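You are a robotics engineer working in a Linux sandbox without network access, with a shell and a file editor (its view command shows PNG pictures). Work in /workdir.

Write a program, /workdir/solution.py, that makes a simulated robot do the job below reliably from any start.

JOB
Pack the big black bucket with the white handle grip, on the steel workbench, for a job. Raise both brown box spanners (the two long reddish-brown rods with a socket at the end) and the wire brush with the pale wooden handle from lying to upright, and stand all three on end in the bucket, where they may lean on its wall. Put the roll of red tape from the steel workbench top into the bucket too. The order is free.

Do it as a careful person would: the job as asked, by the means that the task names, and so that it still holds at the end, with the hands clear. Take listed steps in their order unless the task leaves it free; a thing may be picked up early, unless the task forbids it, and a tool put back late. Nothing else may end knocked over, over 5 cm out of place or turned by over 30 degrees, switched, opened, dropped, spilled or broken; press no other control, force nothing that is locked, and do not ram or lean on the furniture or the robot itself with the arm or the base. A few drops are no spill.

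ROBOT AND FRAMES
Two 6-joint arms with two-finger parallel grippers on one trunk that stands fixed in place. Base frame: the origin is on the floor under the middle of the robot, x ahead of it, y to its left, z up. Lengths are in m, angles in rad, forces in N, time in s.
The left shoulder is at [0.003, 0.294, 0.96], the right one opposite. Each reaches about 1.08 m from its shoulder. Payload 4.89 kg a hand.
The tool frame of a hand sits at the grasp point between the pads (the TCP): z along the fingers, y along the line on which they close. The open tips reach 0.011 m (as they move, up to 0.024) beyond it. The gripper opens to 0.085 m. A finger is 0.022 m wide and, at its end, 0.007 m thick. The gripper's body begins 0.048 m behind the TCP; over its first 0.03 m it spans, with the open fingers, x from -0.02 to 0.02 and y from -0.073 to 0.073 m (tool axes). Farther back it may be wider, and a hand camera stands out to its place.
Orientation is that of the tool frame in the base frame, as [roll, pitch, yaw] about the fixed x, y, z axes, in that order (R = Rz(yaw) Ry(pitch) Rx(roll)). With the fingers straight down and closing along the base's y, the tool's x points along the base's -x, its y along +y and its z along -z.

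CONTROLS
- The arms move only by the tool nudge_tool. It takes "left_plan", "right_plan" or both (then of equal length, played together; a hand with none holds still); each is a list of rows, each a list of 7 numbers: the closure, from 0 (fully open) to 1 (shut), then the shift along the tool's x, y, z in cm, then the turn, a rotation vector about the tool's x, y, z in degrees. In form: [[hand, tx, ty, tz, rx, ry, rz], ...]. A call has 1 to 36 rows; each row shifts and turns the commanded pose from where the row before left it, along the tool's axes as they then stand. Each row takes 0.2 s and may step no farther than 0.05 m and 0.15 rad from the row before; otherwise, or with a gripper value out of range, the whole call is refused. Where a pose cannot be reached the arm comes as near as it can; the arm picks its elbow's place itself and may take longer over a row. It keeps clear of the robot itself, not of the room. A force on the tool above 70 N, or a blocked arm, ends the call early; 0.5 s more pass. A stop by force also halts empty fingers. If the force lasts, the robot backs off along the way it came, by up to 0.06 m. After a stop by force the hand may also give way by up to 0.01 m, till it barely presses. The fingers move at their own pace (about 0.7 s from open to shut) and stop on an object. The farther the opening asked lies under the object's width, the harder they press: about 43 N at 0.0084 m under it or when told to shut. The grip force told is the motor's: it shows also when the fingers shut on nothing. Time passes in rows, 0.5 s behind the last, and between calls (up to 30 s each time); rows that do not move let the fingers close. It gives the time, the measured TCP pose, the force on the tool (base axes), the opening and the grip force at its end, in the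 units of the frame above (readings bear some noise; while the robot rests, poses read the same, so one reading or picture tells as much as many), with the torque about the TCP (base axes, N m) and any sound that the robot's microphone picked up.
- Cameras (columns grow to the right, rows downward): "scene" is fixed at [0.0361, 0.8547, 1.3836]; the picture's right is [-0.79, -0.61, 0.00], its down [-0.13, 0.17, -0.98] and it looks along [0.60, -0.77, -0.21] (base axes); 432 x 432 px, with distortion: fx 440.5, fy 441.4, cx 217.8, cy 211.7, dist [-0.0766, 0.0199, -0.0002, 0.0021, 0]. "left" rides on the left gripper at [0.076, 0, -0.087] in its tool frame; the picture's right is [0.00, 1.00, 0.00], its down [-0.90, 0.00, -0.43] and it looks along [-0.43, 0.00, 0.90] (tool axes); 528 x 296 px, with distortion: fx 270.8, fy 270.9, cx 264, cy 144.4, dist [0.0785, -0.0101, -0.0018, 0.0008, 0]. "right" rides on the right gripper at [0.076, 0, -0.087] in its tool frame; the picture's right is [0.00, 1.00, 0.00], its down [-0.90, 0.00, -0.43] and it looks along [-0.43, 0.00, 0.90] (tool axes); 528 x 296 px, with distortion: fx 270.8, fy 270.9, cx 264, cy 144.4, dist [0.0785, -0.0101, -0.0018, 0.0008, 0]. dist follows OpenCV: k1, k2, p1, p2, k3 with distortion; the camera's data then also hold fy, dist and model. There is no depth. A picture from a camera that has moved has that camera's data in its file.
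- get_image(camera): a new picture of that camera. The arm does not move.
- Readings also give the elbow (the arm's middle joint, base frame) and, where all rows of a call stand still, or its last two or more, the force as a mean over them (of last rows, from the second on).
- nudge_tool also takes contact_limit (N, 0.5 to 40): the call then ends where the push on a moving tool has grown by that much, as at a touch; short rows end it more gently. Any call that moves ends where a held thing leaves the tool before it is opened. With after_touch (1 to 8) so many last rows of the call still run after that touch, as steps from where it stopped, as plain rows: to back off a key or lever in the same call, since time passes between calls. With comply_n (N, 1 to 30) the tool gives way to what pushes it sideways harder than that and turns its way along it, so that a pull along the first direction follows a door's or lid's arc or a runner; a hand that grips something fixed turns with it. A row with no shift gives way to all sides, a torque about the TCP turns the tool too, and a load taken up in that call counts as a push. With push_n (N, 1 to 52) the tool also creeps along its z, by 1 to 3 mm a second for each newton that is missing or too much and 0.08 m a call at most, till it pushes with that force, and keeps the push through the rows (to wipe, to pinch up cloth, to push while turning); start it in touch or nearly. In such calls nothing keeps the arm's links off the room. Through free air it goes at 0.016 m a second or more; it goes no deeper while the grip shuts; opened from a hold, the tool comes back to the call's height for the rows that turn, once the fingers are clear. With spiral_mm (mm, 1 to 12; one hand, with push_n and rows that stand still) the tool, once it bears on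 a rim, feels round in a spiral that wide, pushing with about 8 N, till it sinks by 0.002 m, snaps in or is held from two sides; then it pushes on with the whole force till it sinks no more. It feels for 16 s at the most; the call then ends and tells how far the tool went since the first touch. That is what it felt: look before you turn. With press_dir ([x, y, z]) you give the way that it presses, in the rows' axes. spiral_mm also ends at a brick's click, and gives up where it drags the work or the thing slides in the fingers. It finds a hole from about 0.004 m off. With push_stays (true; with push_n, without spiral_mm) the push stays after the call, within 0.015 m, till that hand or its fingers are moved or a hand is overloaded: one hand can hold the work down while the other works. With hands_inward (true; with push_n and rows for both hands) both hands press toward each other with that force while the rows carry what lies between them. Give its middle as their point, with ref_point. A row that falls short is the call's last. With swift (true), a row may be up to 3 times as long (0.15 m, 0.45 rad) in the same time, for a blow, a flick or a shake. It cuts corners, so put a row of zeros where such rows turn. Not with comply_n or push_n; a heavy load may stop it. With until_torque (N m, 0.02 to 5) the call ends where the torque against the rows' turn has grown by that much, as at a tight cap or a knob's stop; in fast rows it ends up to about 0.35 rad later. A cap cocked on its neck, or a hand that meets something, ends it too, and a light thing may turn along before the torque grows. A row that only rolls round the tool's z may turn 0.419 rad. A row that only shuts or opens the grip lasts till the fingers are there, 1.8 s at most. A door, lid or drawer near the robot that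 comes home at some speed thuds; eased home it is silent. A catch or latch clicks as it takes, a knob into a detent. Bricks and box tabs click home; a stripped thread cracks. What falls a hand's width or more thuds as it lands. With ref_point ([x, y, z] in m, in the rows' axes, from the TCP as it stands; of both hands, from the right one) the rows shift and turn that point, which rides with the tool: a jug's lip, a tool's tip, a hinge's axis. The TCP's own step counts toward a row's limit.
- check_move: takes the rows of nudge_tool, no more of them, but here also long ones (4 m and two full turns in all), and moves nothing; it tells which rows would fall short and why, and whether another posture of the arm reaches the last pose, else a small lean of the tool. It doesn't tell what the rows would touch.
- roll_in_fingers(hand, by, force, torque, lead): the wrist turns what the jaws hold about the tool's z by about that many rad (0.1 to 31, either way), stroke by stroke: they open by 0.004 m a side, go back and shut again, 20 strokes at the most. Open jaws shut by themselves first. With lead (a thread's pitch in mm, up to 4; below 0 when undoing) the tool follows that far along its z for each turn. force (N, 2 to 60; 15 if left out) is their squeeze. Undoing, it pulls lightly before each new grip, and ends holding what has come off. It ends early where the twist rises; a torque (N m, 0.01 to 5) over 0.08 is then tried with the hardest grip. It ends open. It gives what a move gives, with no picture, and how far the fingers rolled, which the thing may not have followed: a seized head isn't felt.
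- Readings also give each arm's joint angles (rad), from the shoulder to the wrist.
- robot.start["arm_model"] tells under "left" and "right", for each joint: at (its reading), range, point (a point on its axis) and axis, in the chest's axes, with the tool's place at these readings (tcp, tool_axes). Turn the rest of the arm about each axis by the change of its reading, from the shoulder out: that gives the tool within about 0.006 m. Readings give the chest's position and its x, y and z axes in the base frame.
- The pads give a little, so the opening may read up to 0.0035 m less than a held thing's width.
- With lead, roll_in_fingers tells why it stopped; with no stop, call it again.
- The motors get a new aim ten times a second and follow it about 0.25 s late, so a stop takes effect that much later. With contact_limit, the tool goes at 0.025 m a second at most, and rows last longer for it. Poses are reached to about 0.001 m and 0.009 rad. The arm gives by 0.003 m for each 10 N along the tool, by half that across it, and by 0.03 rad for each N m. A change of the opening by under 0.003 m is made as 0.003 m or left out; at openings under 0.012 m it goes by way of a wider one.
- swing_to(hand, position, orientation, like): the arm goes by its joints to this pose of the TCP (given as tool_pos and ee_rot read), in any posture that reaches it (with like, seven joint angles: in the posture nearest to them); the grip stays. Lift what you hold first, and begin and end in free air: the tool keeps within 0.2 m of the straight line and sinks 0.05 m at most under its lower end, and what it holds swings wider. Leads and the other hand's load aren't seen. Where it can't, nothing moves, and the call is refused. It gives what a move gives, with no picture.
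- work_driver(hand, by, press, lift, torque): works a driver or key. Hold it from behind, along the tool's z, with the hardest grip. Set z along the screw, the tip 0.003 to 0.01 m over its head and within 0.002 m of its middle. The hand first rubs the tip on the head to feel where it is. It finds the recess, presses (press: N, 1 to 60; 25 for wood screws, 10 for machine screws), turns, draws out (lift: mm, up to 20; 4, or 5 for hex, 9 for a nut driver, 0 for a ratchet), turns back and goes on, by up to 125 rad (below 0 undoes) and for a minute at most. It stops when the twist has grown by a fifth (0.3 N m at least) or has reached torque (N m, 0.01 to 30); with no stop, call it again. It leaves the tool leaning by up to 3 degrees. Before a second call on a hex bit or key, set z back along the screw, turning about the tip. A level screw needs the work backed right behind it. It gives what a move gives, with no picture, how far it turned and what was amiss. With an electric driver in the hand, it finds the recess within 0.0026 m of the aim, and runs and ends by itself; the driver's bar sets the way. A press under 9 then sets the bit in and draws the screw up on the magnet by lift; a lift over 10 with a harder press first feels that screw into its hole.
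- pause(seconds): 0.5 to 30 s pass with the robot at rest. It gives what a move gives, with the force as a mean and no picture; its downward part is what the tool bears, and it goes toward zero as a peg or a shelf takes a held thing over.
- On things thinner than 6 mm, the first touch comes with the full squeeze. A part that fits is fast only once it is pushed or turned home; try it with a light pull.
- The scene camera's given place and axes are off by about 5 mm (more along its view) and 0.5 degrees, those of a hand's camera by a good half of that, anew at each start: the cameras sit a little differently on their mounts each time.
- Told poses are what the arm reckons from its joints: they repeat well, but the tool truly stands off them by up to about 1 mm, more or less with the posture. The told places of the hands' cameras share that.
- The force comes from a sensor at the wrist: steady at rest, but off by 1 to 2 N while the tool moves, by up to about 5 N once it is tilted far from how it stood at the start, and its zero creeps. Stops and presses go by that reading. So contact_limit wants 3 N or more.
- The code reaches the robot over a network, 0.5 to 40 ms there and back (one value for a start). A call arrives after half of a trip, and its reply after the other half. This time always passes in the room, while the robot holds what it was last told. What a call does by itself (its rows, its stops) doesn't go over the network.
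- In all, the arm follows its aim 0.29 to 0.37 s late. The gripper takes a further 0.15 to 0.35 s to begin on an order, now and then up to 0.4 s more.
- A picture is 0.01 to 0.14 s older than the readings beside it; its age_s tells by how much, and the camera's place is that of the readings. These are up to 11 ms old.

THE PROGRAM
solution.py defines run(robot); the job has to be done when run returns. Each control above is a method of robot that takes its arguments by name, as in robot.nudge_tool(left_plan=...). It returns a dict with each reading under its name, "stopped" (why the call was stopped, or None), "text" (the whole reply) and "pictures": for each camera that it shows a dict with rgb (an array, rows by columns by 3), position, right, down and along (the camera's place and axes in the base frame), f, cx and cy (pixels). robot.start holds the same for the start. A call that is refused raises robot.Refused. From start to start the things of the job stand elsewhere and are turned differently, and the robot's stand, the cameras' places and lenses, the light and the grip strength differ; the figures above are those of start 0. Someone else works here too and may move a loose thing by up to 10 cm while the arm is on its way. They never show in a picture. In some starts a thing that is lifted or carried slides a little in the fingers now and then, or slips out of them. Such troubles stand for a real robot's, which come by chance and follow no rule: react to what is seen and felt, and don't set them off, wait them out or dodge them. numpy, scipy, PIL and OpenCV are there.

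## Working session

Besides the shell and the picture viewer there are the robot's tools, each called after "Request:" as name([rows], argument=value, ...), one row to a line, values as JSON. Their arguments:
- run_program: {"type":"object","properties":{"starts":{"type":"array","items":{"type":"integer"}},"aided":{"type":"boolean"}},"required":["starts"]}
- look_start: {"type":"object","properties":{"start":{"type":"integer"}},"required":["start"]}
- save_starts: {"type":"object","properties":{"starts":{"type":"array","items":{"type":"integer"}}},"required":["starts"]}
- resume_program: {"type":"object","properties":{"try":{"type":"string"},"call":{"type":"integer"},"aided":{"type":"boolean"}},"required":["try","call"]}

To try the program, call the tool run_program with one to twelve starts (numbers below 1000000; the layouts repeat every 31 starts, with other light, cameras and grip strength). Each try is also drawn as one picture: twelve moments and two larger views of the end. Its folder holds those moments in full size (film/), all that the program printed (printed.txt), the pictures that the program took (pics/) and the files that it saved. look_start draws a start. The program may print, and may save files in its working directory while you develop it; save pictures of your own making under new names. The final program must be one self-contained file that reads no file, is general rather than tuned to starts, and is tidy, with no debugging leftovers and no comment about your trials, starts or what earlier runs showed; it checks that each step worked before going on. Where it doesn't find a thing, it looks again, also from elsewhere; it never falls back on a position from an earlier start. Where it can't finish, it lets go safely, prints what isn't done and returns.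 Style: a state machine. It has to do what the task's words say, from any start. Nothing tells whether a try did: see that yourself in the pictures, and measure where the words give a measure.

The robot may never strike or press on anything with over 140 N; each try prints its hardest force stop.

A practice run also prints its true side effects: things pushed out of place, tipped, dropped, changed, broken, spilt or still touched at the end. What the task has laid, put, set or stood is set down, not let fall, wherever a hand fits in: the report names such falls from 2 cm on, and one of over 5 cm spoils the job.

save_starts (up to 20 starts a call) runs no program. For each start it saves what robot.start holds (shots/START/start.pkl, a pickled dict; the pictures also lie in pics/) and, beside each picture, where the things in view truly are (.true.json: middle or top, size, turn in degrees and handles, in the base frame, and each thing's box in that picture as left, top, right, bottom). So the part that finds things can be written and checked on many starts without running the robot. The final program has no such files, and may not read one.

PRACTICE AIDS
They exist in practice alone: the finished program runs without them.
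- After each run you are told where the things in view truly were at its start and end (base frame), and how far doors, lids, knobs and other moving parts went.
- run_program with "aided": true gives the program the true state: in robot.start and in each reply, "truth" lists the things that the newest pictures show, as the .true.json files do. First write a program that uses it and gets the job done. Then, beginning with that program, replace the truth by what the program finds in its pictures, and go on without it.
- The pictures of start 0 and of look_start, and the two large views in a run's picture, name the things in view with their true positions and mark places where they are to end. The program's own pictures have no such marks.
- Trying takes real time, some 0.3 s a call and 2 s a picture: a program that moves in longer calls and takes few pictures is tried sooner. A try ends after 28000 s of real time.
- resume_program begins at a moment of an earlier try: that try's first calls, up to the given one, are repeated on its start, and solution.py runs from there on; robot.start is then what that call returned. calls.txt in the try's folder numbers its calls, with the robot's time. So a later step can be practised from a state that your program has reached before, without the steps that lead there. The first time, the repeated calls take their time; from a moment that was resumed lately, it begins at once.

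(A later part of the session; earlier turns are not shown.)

View /workdir/v/sc0.png

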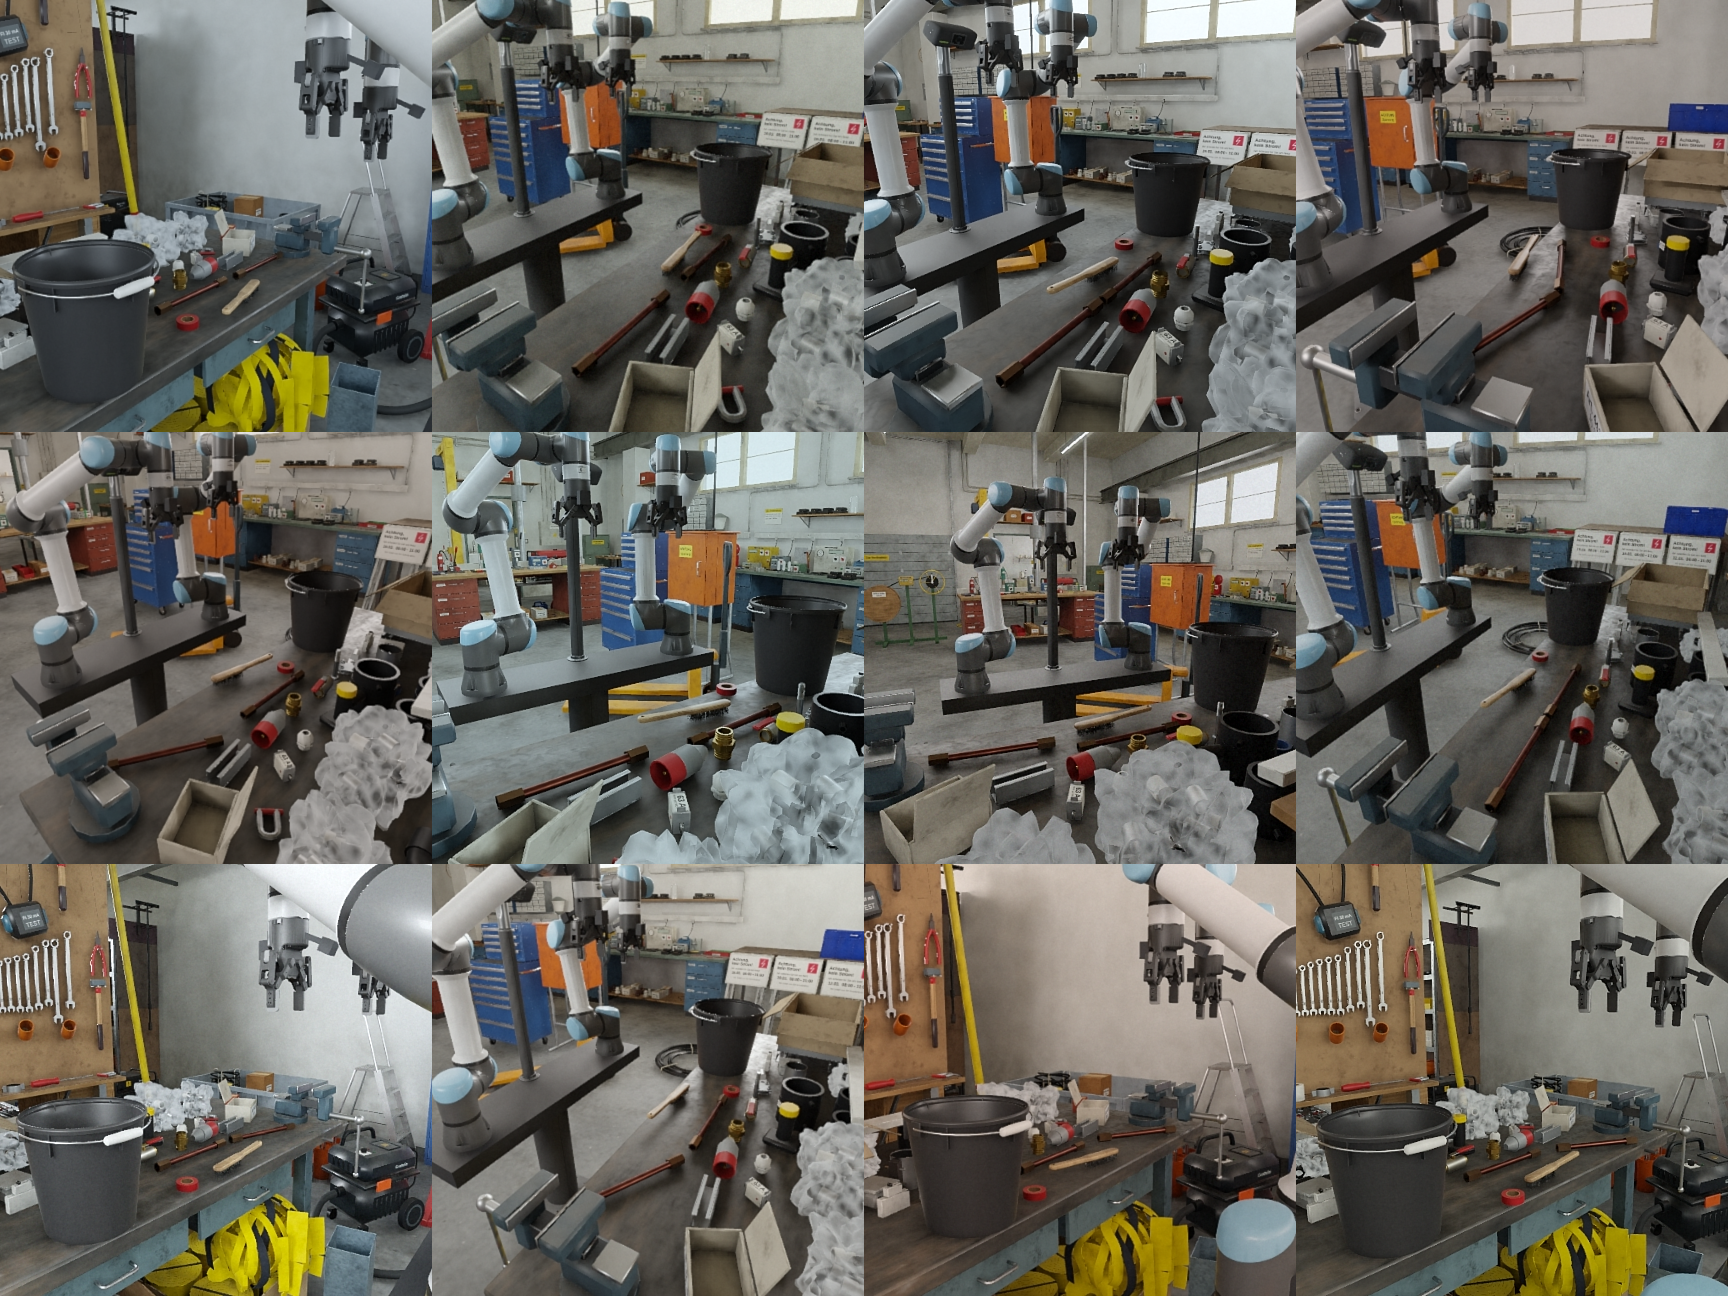

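View /workdir/v/sc12.png

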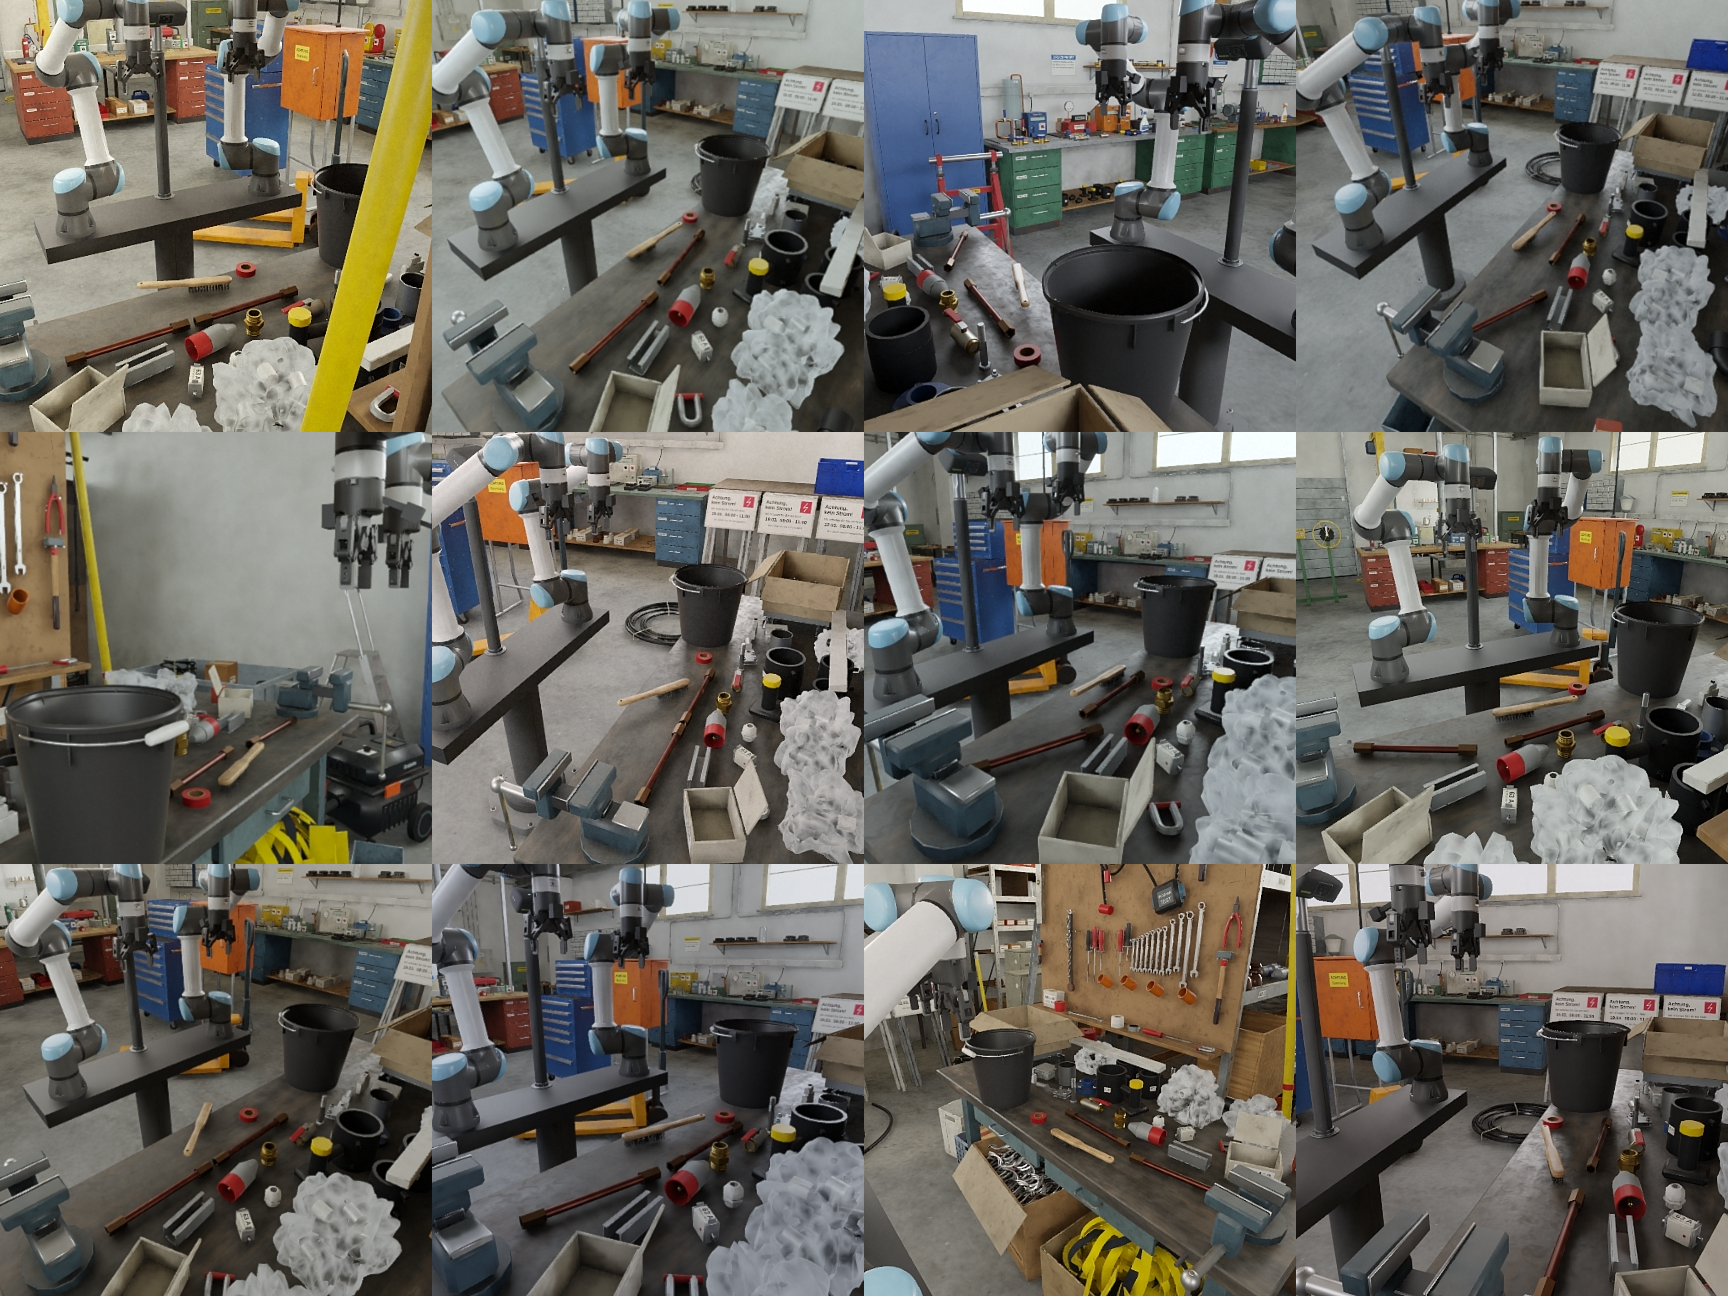

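```bash
cd /workdir; python3 -c "
import pickle,numpy as np,cv2
from PIL import Image
def g(s,c='scene'): return pickle.load(open(f'shots/{s}/start.pkl','rb'))['pictures'][c]['rgb']
def cr(im,x,y,w,h,k): return cv2.resize(im[y:y+h,x:x+w],None,fx=k,fy=k,interpolation=cv2.INTER_CUBIC)
a=np.hstack([cr(g(10),280,0,150,170,4),cr(g(8),240,0,150,170,4)])
b=np.hstack([cr(g(10),0,220,150,170,4),cr(g(12),130,220,150,170,4)])
Image.fromarray(np.vstack([a,b])).save('v/a.png')
"
```

```text
(no output)
```

View /workdir/v/a.png

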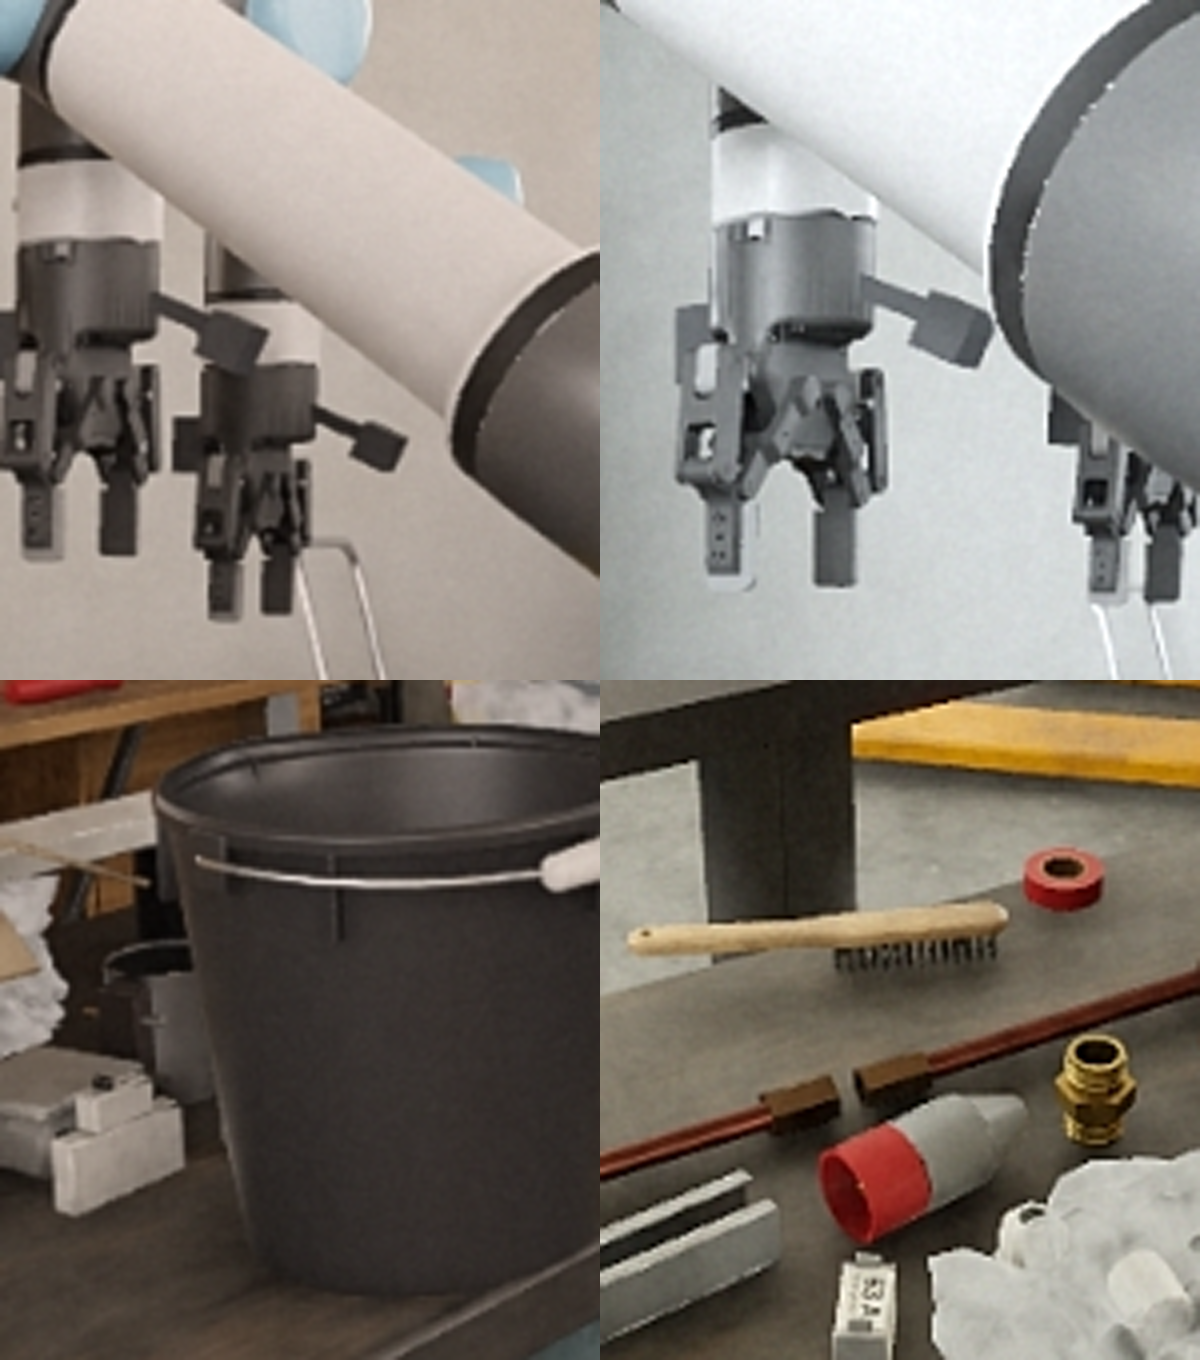

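```bash
cd /workdir; mkdir -p dev; cat > dev/lib0.py <<'E'
import numpy as np, cv2, time
from scipy.spatial.transform import Rotation as Rot

def unit(v):
    v=np.asarray(v,float); return v/np.linalg.norm(v)
def rot(axis,deg): return Rot.from_rotvec(unit(axis)*np.radians(deg)).as_matrix()
DOWN=np.diag([-1.,1,-1])
X,Y,Z=np.eye(3)
class Hand:
    def __init__(s,robot,name):
        s.robot=robot; s.name=name; s.r=robot.start; s.closure=0.0
    @property
    def pos(s): return np.array(s.r[s.name+'_tool_pos'],float)
    @property
    def R(s): return Rot.from_euler('xyz',s.r[s.name+'_ee_rot']).as_matrix()
    @property
    def width(s): return s.r[s.name+'_gripper_width']
    @property
    def force(s): return np.array(s.r[s.name+'_wrist_force'])
    def rows(s,ways,step=0.04,turn=0.12):
        p,R=s.pos,s.R; out=[]
        for q,Q in ways:
            q=np.asarray(q,float)
            rv=Rot.from_matrix(R.T@Q).as_rotvec()
            n=max(1,int(np.ceil(max(np.linalg.norm(q-p)/step,np.linalg.norm(rv)/turn))))
            d=(q-p)/n; dR=Rot.from_rotvec(rv/n).as_matrix()
            for i in range(n):
                out.append([s.closure,*(R.T@d*100),*np.degrees(rv/n)]); R=R@dR
            p=q
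        return [[float(v) for v in r] for r in out]
    def play(s,rows,**kw):
        for i in range(0,len(rows),36):
            t=time.time()
            s.r=s.robot.nudge_tool(**{s.name+'_plan':rows[i:i+36]},**kw)
            if s.r['stopped']: print('STOP',s.r['stopped']); break
        return s.r
    def go(s,p,R,step=0.04,turn=0.12,**kw): return s.play(s.rows([(p,R)],step,turn),**kw)
    def grip(s,c):
        s.closure=c; return s.play([[c,0,0,0,0,0,0]])
    def look(s):
        r=s.robot.get_image(camera=s.name); return r['pictures'][s.name]
E
cat > dev/e1.py <<'E'
def run(robot):
    L=Hand(robot,'left'); Rr=Hand(robot,'right')
    t=time.time()
    r=Rr.go([0.64,-0.3,1.28],DOWN); print(r['text'],list(r),list(r['pictures']),time.time()-t)
    t=time.time()
    r=robot.get_image(camera='right'); print(r['text'],list(r),time.time()-t)
    r=L.go([0.55,0.36,1.40],DOWN); L.look()
    r=L.go([0.64,0.05,1.28],DOWN); L.look()
    r=L.grip(1); print(r['text']); L.look()
    r=L.grip(0.5); print(r['text']); L.look()
    r=robot.check_move(left_plan=[[0,-50,0,0,0,0,0]]); print(r)
E
cat dev/lib0.py dev/e1.py > solution.py
```

```text
(no output)
```

Request:
run_program(starts=[1], aided=true)

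```text
start 1: the program ran to its end; ended at 11 s after 11 calls; force stops 0; side effects: none; picture: runs/004_start1/film.png
truly, at the start (base frame, m): box spanner middle [0.81, -0.415, 0.865], turned -90.0 degrees; bucket middle [0.71, 0.36, 0.982], turned -90.0 degrees; box spanner middle [0.807, -0.011, 0.865], turned 91.0 degrees; wire brush middle [0.74, -0.048, 0.87], turned -84.0 degrees; insulating tape middle [0.703, 0.164, 0.859], turned -67.0 degrees; bucket handle middle [0.577, 0.36, 1.088], turned to 93.0 degrees (shut 93.0, open -93.0)
truly, at the end (base frame, m): box spanner middle [0.81, -0.415, 0.865], turned -90.0 degrees; bucket middle [0.71, 0.36, 0.982], turned -90.0 degrees; box spanner middle [0.807, -0.011, 0.865], turned 91.0 degrees; wire brush middle [0.74, -0.048, 0.87], turned -84.0 degrees; insulating tape middle [0.703, 0.164, 0.859], turned -67.0 degrees; bucket handle middle [0.577, 0.36, 1.088], turned to 93.0 degrees (shut 93.0, open -93.0)
truly, parts that move: bucket handle turns from 93 (shut) to -93 (open) degrees: 93 at the start, 93 to 93 on the way, 93 at the end
dth: 0.0851
right_gripper_force: 0.0
right_joint angles: [-0.023, 0.276, 0.0, 0.895, 1.171, 1.571, -0.023]
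right_elbow: [0.1761, -0.416, 1.3691]
left joints allow a turn about the tool's z of: [3.316, -2.618]
chest position: [-0.0, -0.0, 0.9602]
chest axes: [[1.0, 0.0, 0.0], [0.0, 1.0, 0.0], [0.0, 0.0, 1.0]]
time: 10.6
left_tool_pos: [0.6404, 0.0506, 1.279]
left_ee_rot: [3.142, 0.0, 3.141]
left_wrist_force: [-0.3, 0.3, 0.6]
left_mean force: [-0.13, 0.14, 0.59]
left_moment: [-0.05, -0.04, 0.0]
left_gripper_width: 0.0429
left_gripper_force: 0.1
left_joint angles: [0.37, 0.623, 0.0, 0.365, 0.988, 1.571, 0.37]
left_elbow: [0.288, 0.3241, 1.3049]
right_tool_pos: [0.64, -0.2996, 1.2795]
right_ee_rot: [-3.141, 0.0, 3.142]
right_wrist_force: [-0.1, 0.4, 0.0]
right_mean force: [-0.22, 0.1, -0.1]
right_moment: [-0.05, -0.01, -0.01]
right_gripper_width: 0.0851
right_gripper_force: 0.1
right_joint angles: [-0.023, 0.276, 0.0, 0.895, 1.171, 1.571, -0.023]
right_elbow: [0.1761, -0.416, 1.3691]
left joints allow a turn about the tool's z of: [3.316, -2.618]
chest position: [-0.0, -0.0, 0.9602]
chest axes: [[1.0, 0.0, 0.0], [0.0, 1.0, 0.0], [0.0, 0.0, 1.0]]
{'stopped': None, 'text': 'left hand would fall short: row 1 (row 1: joint 3 at its end (1 is at the shoulder); short by 0.477 m and 0.0 rad; no clear posture reaches the last pose from here)', 'left hand would fall short': 'row 1 (row 1: joint 3 at its end (1 is at the shoulder); short by 0.477 m and 0.0 rad; no clear posture reaches the last pose from here)', 'truth': [{'name': 'box spanner', 'centre': [0.81, -0.415, 0.865], 'size': [0.31, 0.032, 0.03], 'yaw': -90.0, 'tilt': 0, 'foot_top_z': [0.849, 0.881]}, {'name': 'bucket', 'centre': [0.71, 0.36, 0.982], 'size': [0.28, 0.276, 0.265], 'yaw': -90.0, 'tilt': 0, 'foot_top_z': [0.85, 1.115]}, {'name': 'box spanner', 'centre': [0.807, -0.011, 0.865], 'size': [0.31, 0.032, 0.03], 'yaw': 91.0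, 'tilt': 0, 'foot_top_z': [0.849, 0.881]}, {'name': 'wire brush', 'centre': [0.74, -0.048, 0.87], 'size': [0.266, 0.03, 0.04], 'yaw': -84.0, 'tilt': 0, 'foot_top_z': [0.85, 0.89], 'handles': [[0.732, 0.027, 0.883]]}, {'name': 'insulating tape', 'centre': [0.703, 0.164, 0.859], 'size': [0.058, 0.058, 0.019], 'yaw': -67.0, 'tilt': 0, 'foot_top_z': [0.85, 0.869]}, {'name': 'bucket handle', 'centre': [0.577, 0.36, 1.088], 'handles': [[0.564, 0.36, 1.087]], 'moves': 'turns', 'axis': [0.0, -1.0, 0.0], 'pivot': [0.71, 0.36, 1.095], 'now': 93.0, 'shut_open': [93.0, -93.0]}], 'pictures': {}}
```

```bash
cd /workdir; ls -R runs/004_start1 | head -60; cat runs/004_start1/calls.txt | cut -c1-200; grep -v "^\(left\|right\|chest\)_" runs/004_start1/printed.txt | cut -c1-700
```

```text
runs/004_start1:
calls.txt
film
film.png
pics
printed.txt
solution.py

runs/004_start1/film:
00_0s.png
01_0s.png
02_0s.png
03_7s.png
04_7s.png
05_7s.png
06_7s.png
07_7s.png
08_7s.png
09_11s.png
10_11s.png
11_11s.png

runs/004_start1/pics:
000_left.json
000_left.png
000_right.json
000_right.png
000_scene.json
000_scene.png
002_right.json
002_right.png
004_left.json
004_left.png
007_left.json
007_left.png
009_left.json
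009_left.png
011_left.json
011_left.png
1 2.4 s nudge_tool
2 2.5 s get_image
3 4.7 s nudge_tool
4 4.7 s get_image
5 7.3 s nudge_tool
6 7.4 s get_image
7 9.2 s nudge_tool
8 9.2 s get_image
9 10.6 s nudge_tool
10 10.7 s get_image
11 10.7 s check_move
time: 2.4
right joints allow a turn about the tool's z of: [2.967, -2.967]
chest position: [-0.0002, 0.0001, 0.9602]
chest axes: [[1.0, 0.0, 0.0002], [0.0, 1.0, -0.0001], [-0.0002, 0.0001, 1.0]] ['stopped', 'text', 'time', 'left_tool_pos', 'left_ee_rot', 'left_wrist_force', 'left_moment', 'left_gripper_width', 'left_gripper_force', 'left_joint angles', 'left_elbow', 'right_tool_pos', 'right_ee_rot', 'right_wrist_force', 'right_moment', 'right_gripper_width', 'right_gripper_force', 'right_joint angles', 'right_elbow', "right joints allow a turn about the tool's z of", 'chest position', 'chest axes', 'truth', 'pictures'] [] 2.980400323867798
taken ['stopped', 'text', 'taken', 'truth', 'pictures'] 0.5348782539367676
time: 9.2
left joints allow a turn about the tool's z of: [3.316, -2.618]
chest position: [-0.0, -0.0, 0.9602]
chest axes: [[1.0, 0.0, 0.0], [0.0, 1.0, 0.0], [0.0, 0.0, 1.0]]
time: 10.6
left joints allow a turn about the tool's z of: [3.316, -2.618]
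chest position: [-0.0, -0.0, 0.9602]
chest axes: [[1.0, 0.0, 0.0], [0.0, 1.0, 0.0], [0.0, 0.0, 1.0]]
{'stopped': None, 'text': 'left hand would fall short: row 1 (row 1: joint 3 at its end (1 is at the shoulder); short by 0.477 m and 0.0 rad; no clear posture reaches the last pose from here)', 'left hand would fall short': 'row 1 (row 1: joint 3 at its end (1 is at the shoulder); short by 0.477 m and 0.0 rad; no clear posture reaches the last pose from here)', 'truth': [{'name': 'box spanner', 'centre': [0.81, -0.415, 0.865], 'size': [0.31, 0.032, 0.03], 'yaw': -90.0, 'tilt': 0, 'foot_top_z': [0.849, 0.881]}, {'name': 'bucket', 'centre': [0.71, 0.36, 0.982], 'size': [0.28, 0.276, 0.265], 'yaw': -90.0, 'tilt': 0, 'foot_top_z': [0.85, 1.115]}, {'name': 'box spanner', 'centre': [0.807, -0.011,
```

```bash
cd /workdir; python3 -c "
from PIL import Image
import numpy as np
d='runs/004_start1/pics/'
g=lambda n: np.array(Image.open(d+n+'.png').convert('RGB').resize((792,444),Image.BICUBIC))
Image.fromarray(np.vstack([np.hstack([g('002_right'),g('004_left')]),np.hstack([g('007_left'),g('009_left')])])).save('v/a.png')"; cat runs/004_start1/pics/004_left.json
```

```text
{"position": [0.473, 0.3599, 1.4883], "right": [0.0004, 1.0, -0.0017], "down": [0.9026, 0.0003, 0.4305], "along": [0.4305, -0.0016, -0.9026], "f": 270.8, "cx": 264.0, "cy": 144.4, "fy": 270.9, "dist": [0.0785, -0.0101, -0.0018, 0.0008, 0], "model": "radial", "age_s": 0.097}
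```

View /workdir/v/a.png

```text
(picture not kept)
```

```bash
cd /workdir
cat > dev/e2.py <<'E'
def frame(psi,tau):
    psi,tau=np.radians([psi,tau]); f=np.array([np.cos(psi),np.sin(psi),0])
    z=np.sin(tau)*f-np.cos(tau)*Z; x=np.cos(tau)*f+np.sin(tau)*Z
    return np.column_stack([x,np.cross(z,x),z])
def run(robot):
    L=Hand(robot,'left'); Rr=Hand(robot,'right')
    import pickle; out=[]
    def shot():
        p=Rr.look(); out.append((p,L.pos,L.R,L.width))
    Rr.go([0.55,-0.25,1.35],frame(180,0))
    Rr.go([0.55,-0.2,1.42],frame(270,-64.5))
    L.go([0.55,0.12,1.33],frame(180,0)); shot()
    L.go([0.55,0.12,1.33],frame(90,0)); shot()
    L.grip(0.45); shot()
    L.grip(1.0); shot()
    print(L.r['text'])
    pickle.dump(out,open('hand.pkl','wb'))
    L.go([0.5,0.3,1.4],frame(180,0))
    Rr.go([0.5,0.0,1.25],frame(250,-55)); Rr.look()
    Rr.go([0.58,-0.0,1.1],frame(250,-55)); Rr.look()
    Rr.go([0.55,-0.2,1.25],frame(180,0))
    Rr.go([0.6,-0.42,1.15],frame(90,-45)); Rr.look()
E
cat dev/lib0.py dev/e2.py > solution.py
```

```text
(no output)
```

Request:
run_program(starts=[1], aided=true)

```text
start 1: the program ran to its end; ended at 30 s after 18 calls; force stops 0; side effects: none; picture: runs/005_start1/film.png
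truly, at the start (base frame, m): box spanner middle [0.81, -0.415, 0.865], turned -90.0 degrees; bucket middle [0.71, 0.36, 0.982], turned -90.0 degrees; box spanner middle [0.807, -0.011, 0.865], turned 91.0 degrees; wire brush middle [0.74, -0.048, 0.87], turned -84.0 degrees; insulating tape middle [0.703, 0.164, 0.859], turned -67.0 degrees; bucket handle middle [0.577, 0.36, 1.088], turned to 93.0 degrees (shut 93.0, open -93.0)
truly, at the end (base frame, m): box spanner middle [0.81, -0.415, 0.865], turned -90.0 degrees; bucket middle [0.71, 0.36, 0.982], turned -90.0 degrees; box spanner middle [0.807, -0.011, 0.865], turned 91.0 degrees; wire brush middle [0.74, -0.048, 0.87], turned -84.0 degrees; insulating tape middle [0.703, 0.164, 0.859], turned -67.0 degrees; bucket handle middle [0.577, 0.36, 1.088], turned to 93.0 degrees (shut 93.0, open -93.0); bench vice jaw middle [0.664, -0.68, 0.953], slid to 0.06 (shut 0.0, open 0.08); bench vice screw middle [0.524, -0.68, 0.874], turned to 3600.0 degrees (shut 0.0, open 4800.0); channel rail middle [0.91, -0.41, 0.87], turned -82.0 degrees; industrial plug middle [0.906, -0.235, 0.878], turned -80.0 degrees
truly, parts that move: bucket handle turns from 93 (shut) to -93 (open) degrees: 93 at the start, 93 to 93 on the way, 93 at the end; ball valve lever turns from 0 (shut) to 90 (open) degrees: 0 at the start, 0 to 0 on the way, 0 at the end; bench vice jaw slides from 0 (shut) to 80 (open) mm: 60 at the start, 60 to 60 on the way, 60 at the end; bench vice screw turns from 0 (shut) to 4800 (open) degrees: 3600 at the start, 3600 to 3600 on the way, 3600 at the end
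time: 15.3
left_tool_pos: [0.5505, 0.1194, 1.3306]
left_ee_rot: [-3.14, 0.0, 1.576]
left_wrist_force: [-0.1, -0.1, 0.5]
left_mean force: [0.0, -0.25, 0.35]
left_moment: [0.01, -0.02, 0.0]
left_gripper_width: 0.0
left_gripper_force: 18.7
left_joint angles: [0.314, 0.304, 0.0, 0.71, 1.012, 1.569, -1.251]
left_elbow: [0.179, 0.374, 1.3659]
right_tool_pos: [0.5497, -0.2002, 1.4188]
right_ee_rot: [-3.14, 1.13, -1.575]
right_wrist_force: [0.4, -0.3, 0.8]
right_mean force: [0.37, -0.3, 0.97]
right_moment: [-0.07, -0.02, 0.16]
right_gripper_width: 0.0851
right_gripper_force: 0.2
right_joint angles: [-0.276, 0.093, 0.0, 0.976, 0.553, 0.513, -2.149]
right_elbow: [0.1002, -0.4239, 1.3829]
left joints allow a turn about the tool's z of: [1.745, -4.189]
chest position: [-0.0, -0.0, 0.9602]
chest axes: [[1.0, 0.0, 0.0], [0.0, 1.0, 0.0], [0.0, 0.0, 1.0]]
```

```bash
cd /workdir; ls runs/005_start1 runs/005_start1/pics; cat > dev/cam.py <<'E'
import numpy as np, cv2, json
from PIL import Image
def project(p,P):
    d=np.asarray(P,float)-np.array(p['position'])
    z=d@np.array(p['along']); x=d@np.array(p['right'])/z; y=d@np.array(p['down'])/z
    k1,k2,p1,p2,k3=p['dist']; r2=x*x+y*y; s=1+k1*r2+k2*r2*r2
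    return np.stack([p['cx']+p['f']*(x*s+2*p1*x*y+p2*(r2+2*x*x)),p['cy']+p['fy']*(y*s+p1*(r2+2*y*y)+2*p2*x*y)],-1)
def load(path):
    p=json.load(open(path+'.json')); p['rgb']=np.array(Image.open(path+'.png').convert('RGB')); return p
def plane(p,o,a,b,ra,rb,res,grid=0.02,gain=1):
    A=np.arange(ra[0],ra[1],res);B=np.arange(rb[0],rb[1],res)
    P=np.array(o)+A[None,:,None]*np.array(a)+B[:,None,None]*np.array(b)
    uv=project(p,P).astype(np.float32)
    im=cv2.remap(p['rgb'],uv[...,0],uv[...,1],cv2.INTER_CUBIC)
    im=(255*(im/255.)**(1/gain)).astype(np.uint8)
    if grid:
        for v in np.arange(np.ceil(ra[0]/grid)*grid,ra[1],grid):
            i=int((v-ra[0])/res); im[::3,min(i,im.shape[1]-1)]=(0,255,0); cv2.putText(im,'%d'%round(v*100),(i+2,12),0,0.4,(255,255,0))
        for v in np.arange(np.ceil(rb[0]/grid)*grid,rb[1],grid):
            i=int((v-rb[0])/res); im[min(i,im.shape[0]-1),::3]=(0,255,0); cv2.putText(im,'%d'%round(v*100),(2,i-2),0,0.4,(255,255,0))
    return im
E
python3 -c "
import sys;sys.path.insert(0,'dev')
from cam import *
import pickle,glob
o=pickle.load(open(glob.glob('runs/005_start1/**/hand.pkl',recursive=True)[0],'rb'))
ims=[plane(p,t,[1,0,0],[0,0,-1],(-0.13,0.1),(-0.24,0.04),0.0005,gain=1.4) for p,t,R,w in o]
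print([w for p,t,R,w in o])
Image.fromarray(np.hstack(ims)).save('v/a.png')"
```

```text
runs/005_start1:
calls.txt
film
film.png
hand.pkl
pics
printed.txt
solution.py

runs/005_start1/pics:
000_left.json
000_left.png
000_right.json
000_right.png
000_scene.json
000_scene.png
005_right.json
005_right.png
008_right.json
008_right.png
010_right.json
010_right.png
012_right.json
012_right.png
016_right.json
016_right.png
018_right.json
018_right.png
022_right.json
022_right.png
[0.0851, 0.0851, 0.0472, 0.0]
```

View /workdir/v/a.png

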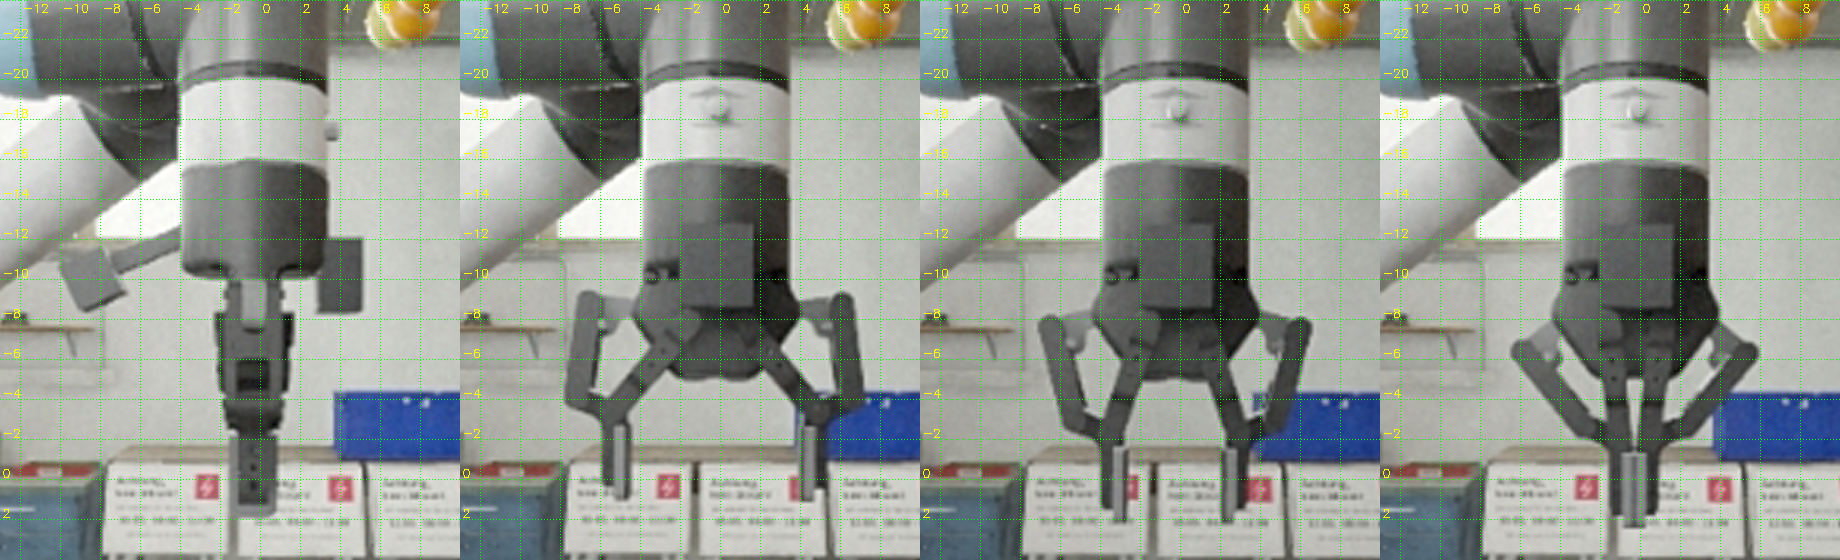

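```bash
cd /workdir; python3 -c "
import sys;sys.path.insert(0,'dev')
from cam import *
d='runs/005_start1/pics/'
a=load(d+'016_right');b=load(d+'018_right');c=load(d+'022_right')
def u(p):
    v=np.array([0.71,0.36])-p['position'][:2]; v/=np.linalg.norm(v); return [v[1],-v[0],0]
i1=plane(b,[0.71,0.36,0.85],u(b),[0,0,-1],(-0.17,0.17),(-0.3,0.03),0.0006,gain=1.8)
i2=plane(c,[0.71,-0.68,0.85],[-1,0,0],[0,0,-1],(-0.22,0.22),(-0.3,0.03),0.0006,gain=1.3)
print(b['position'])
Image.fromarray(np.hstack([i1,i2])).save('v/a.png')"
```

```text
[0.5407, -0.1071, 1.0871]
```

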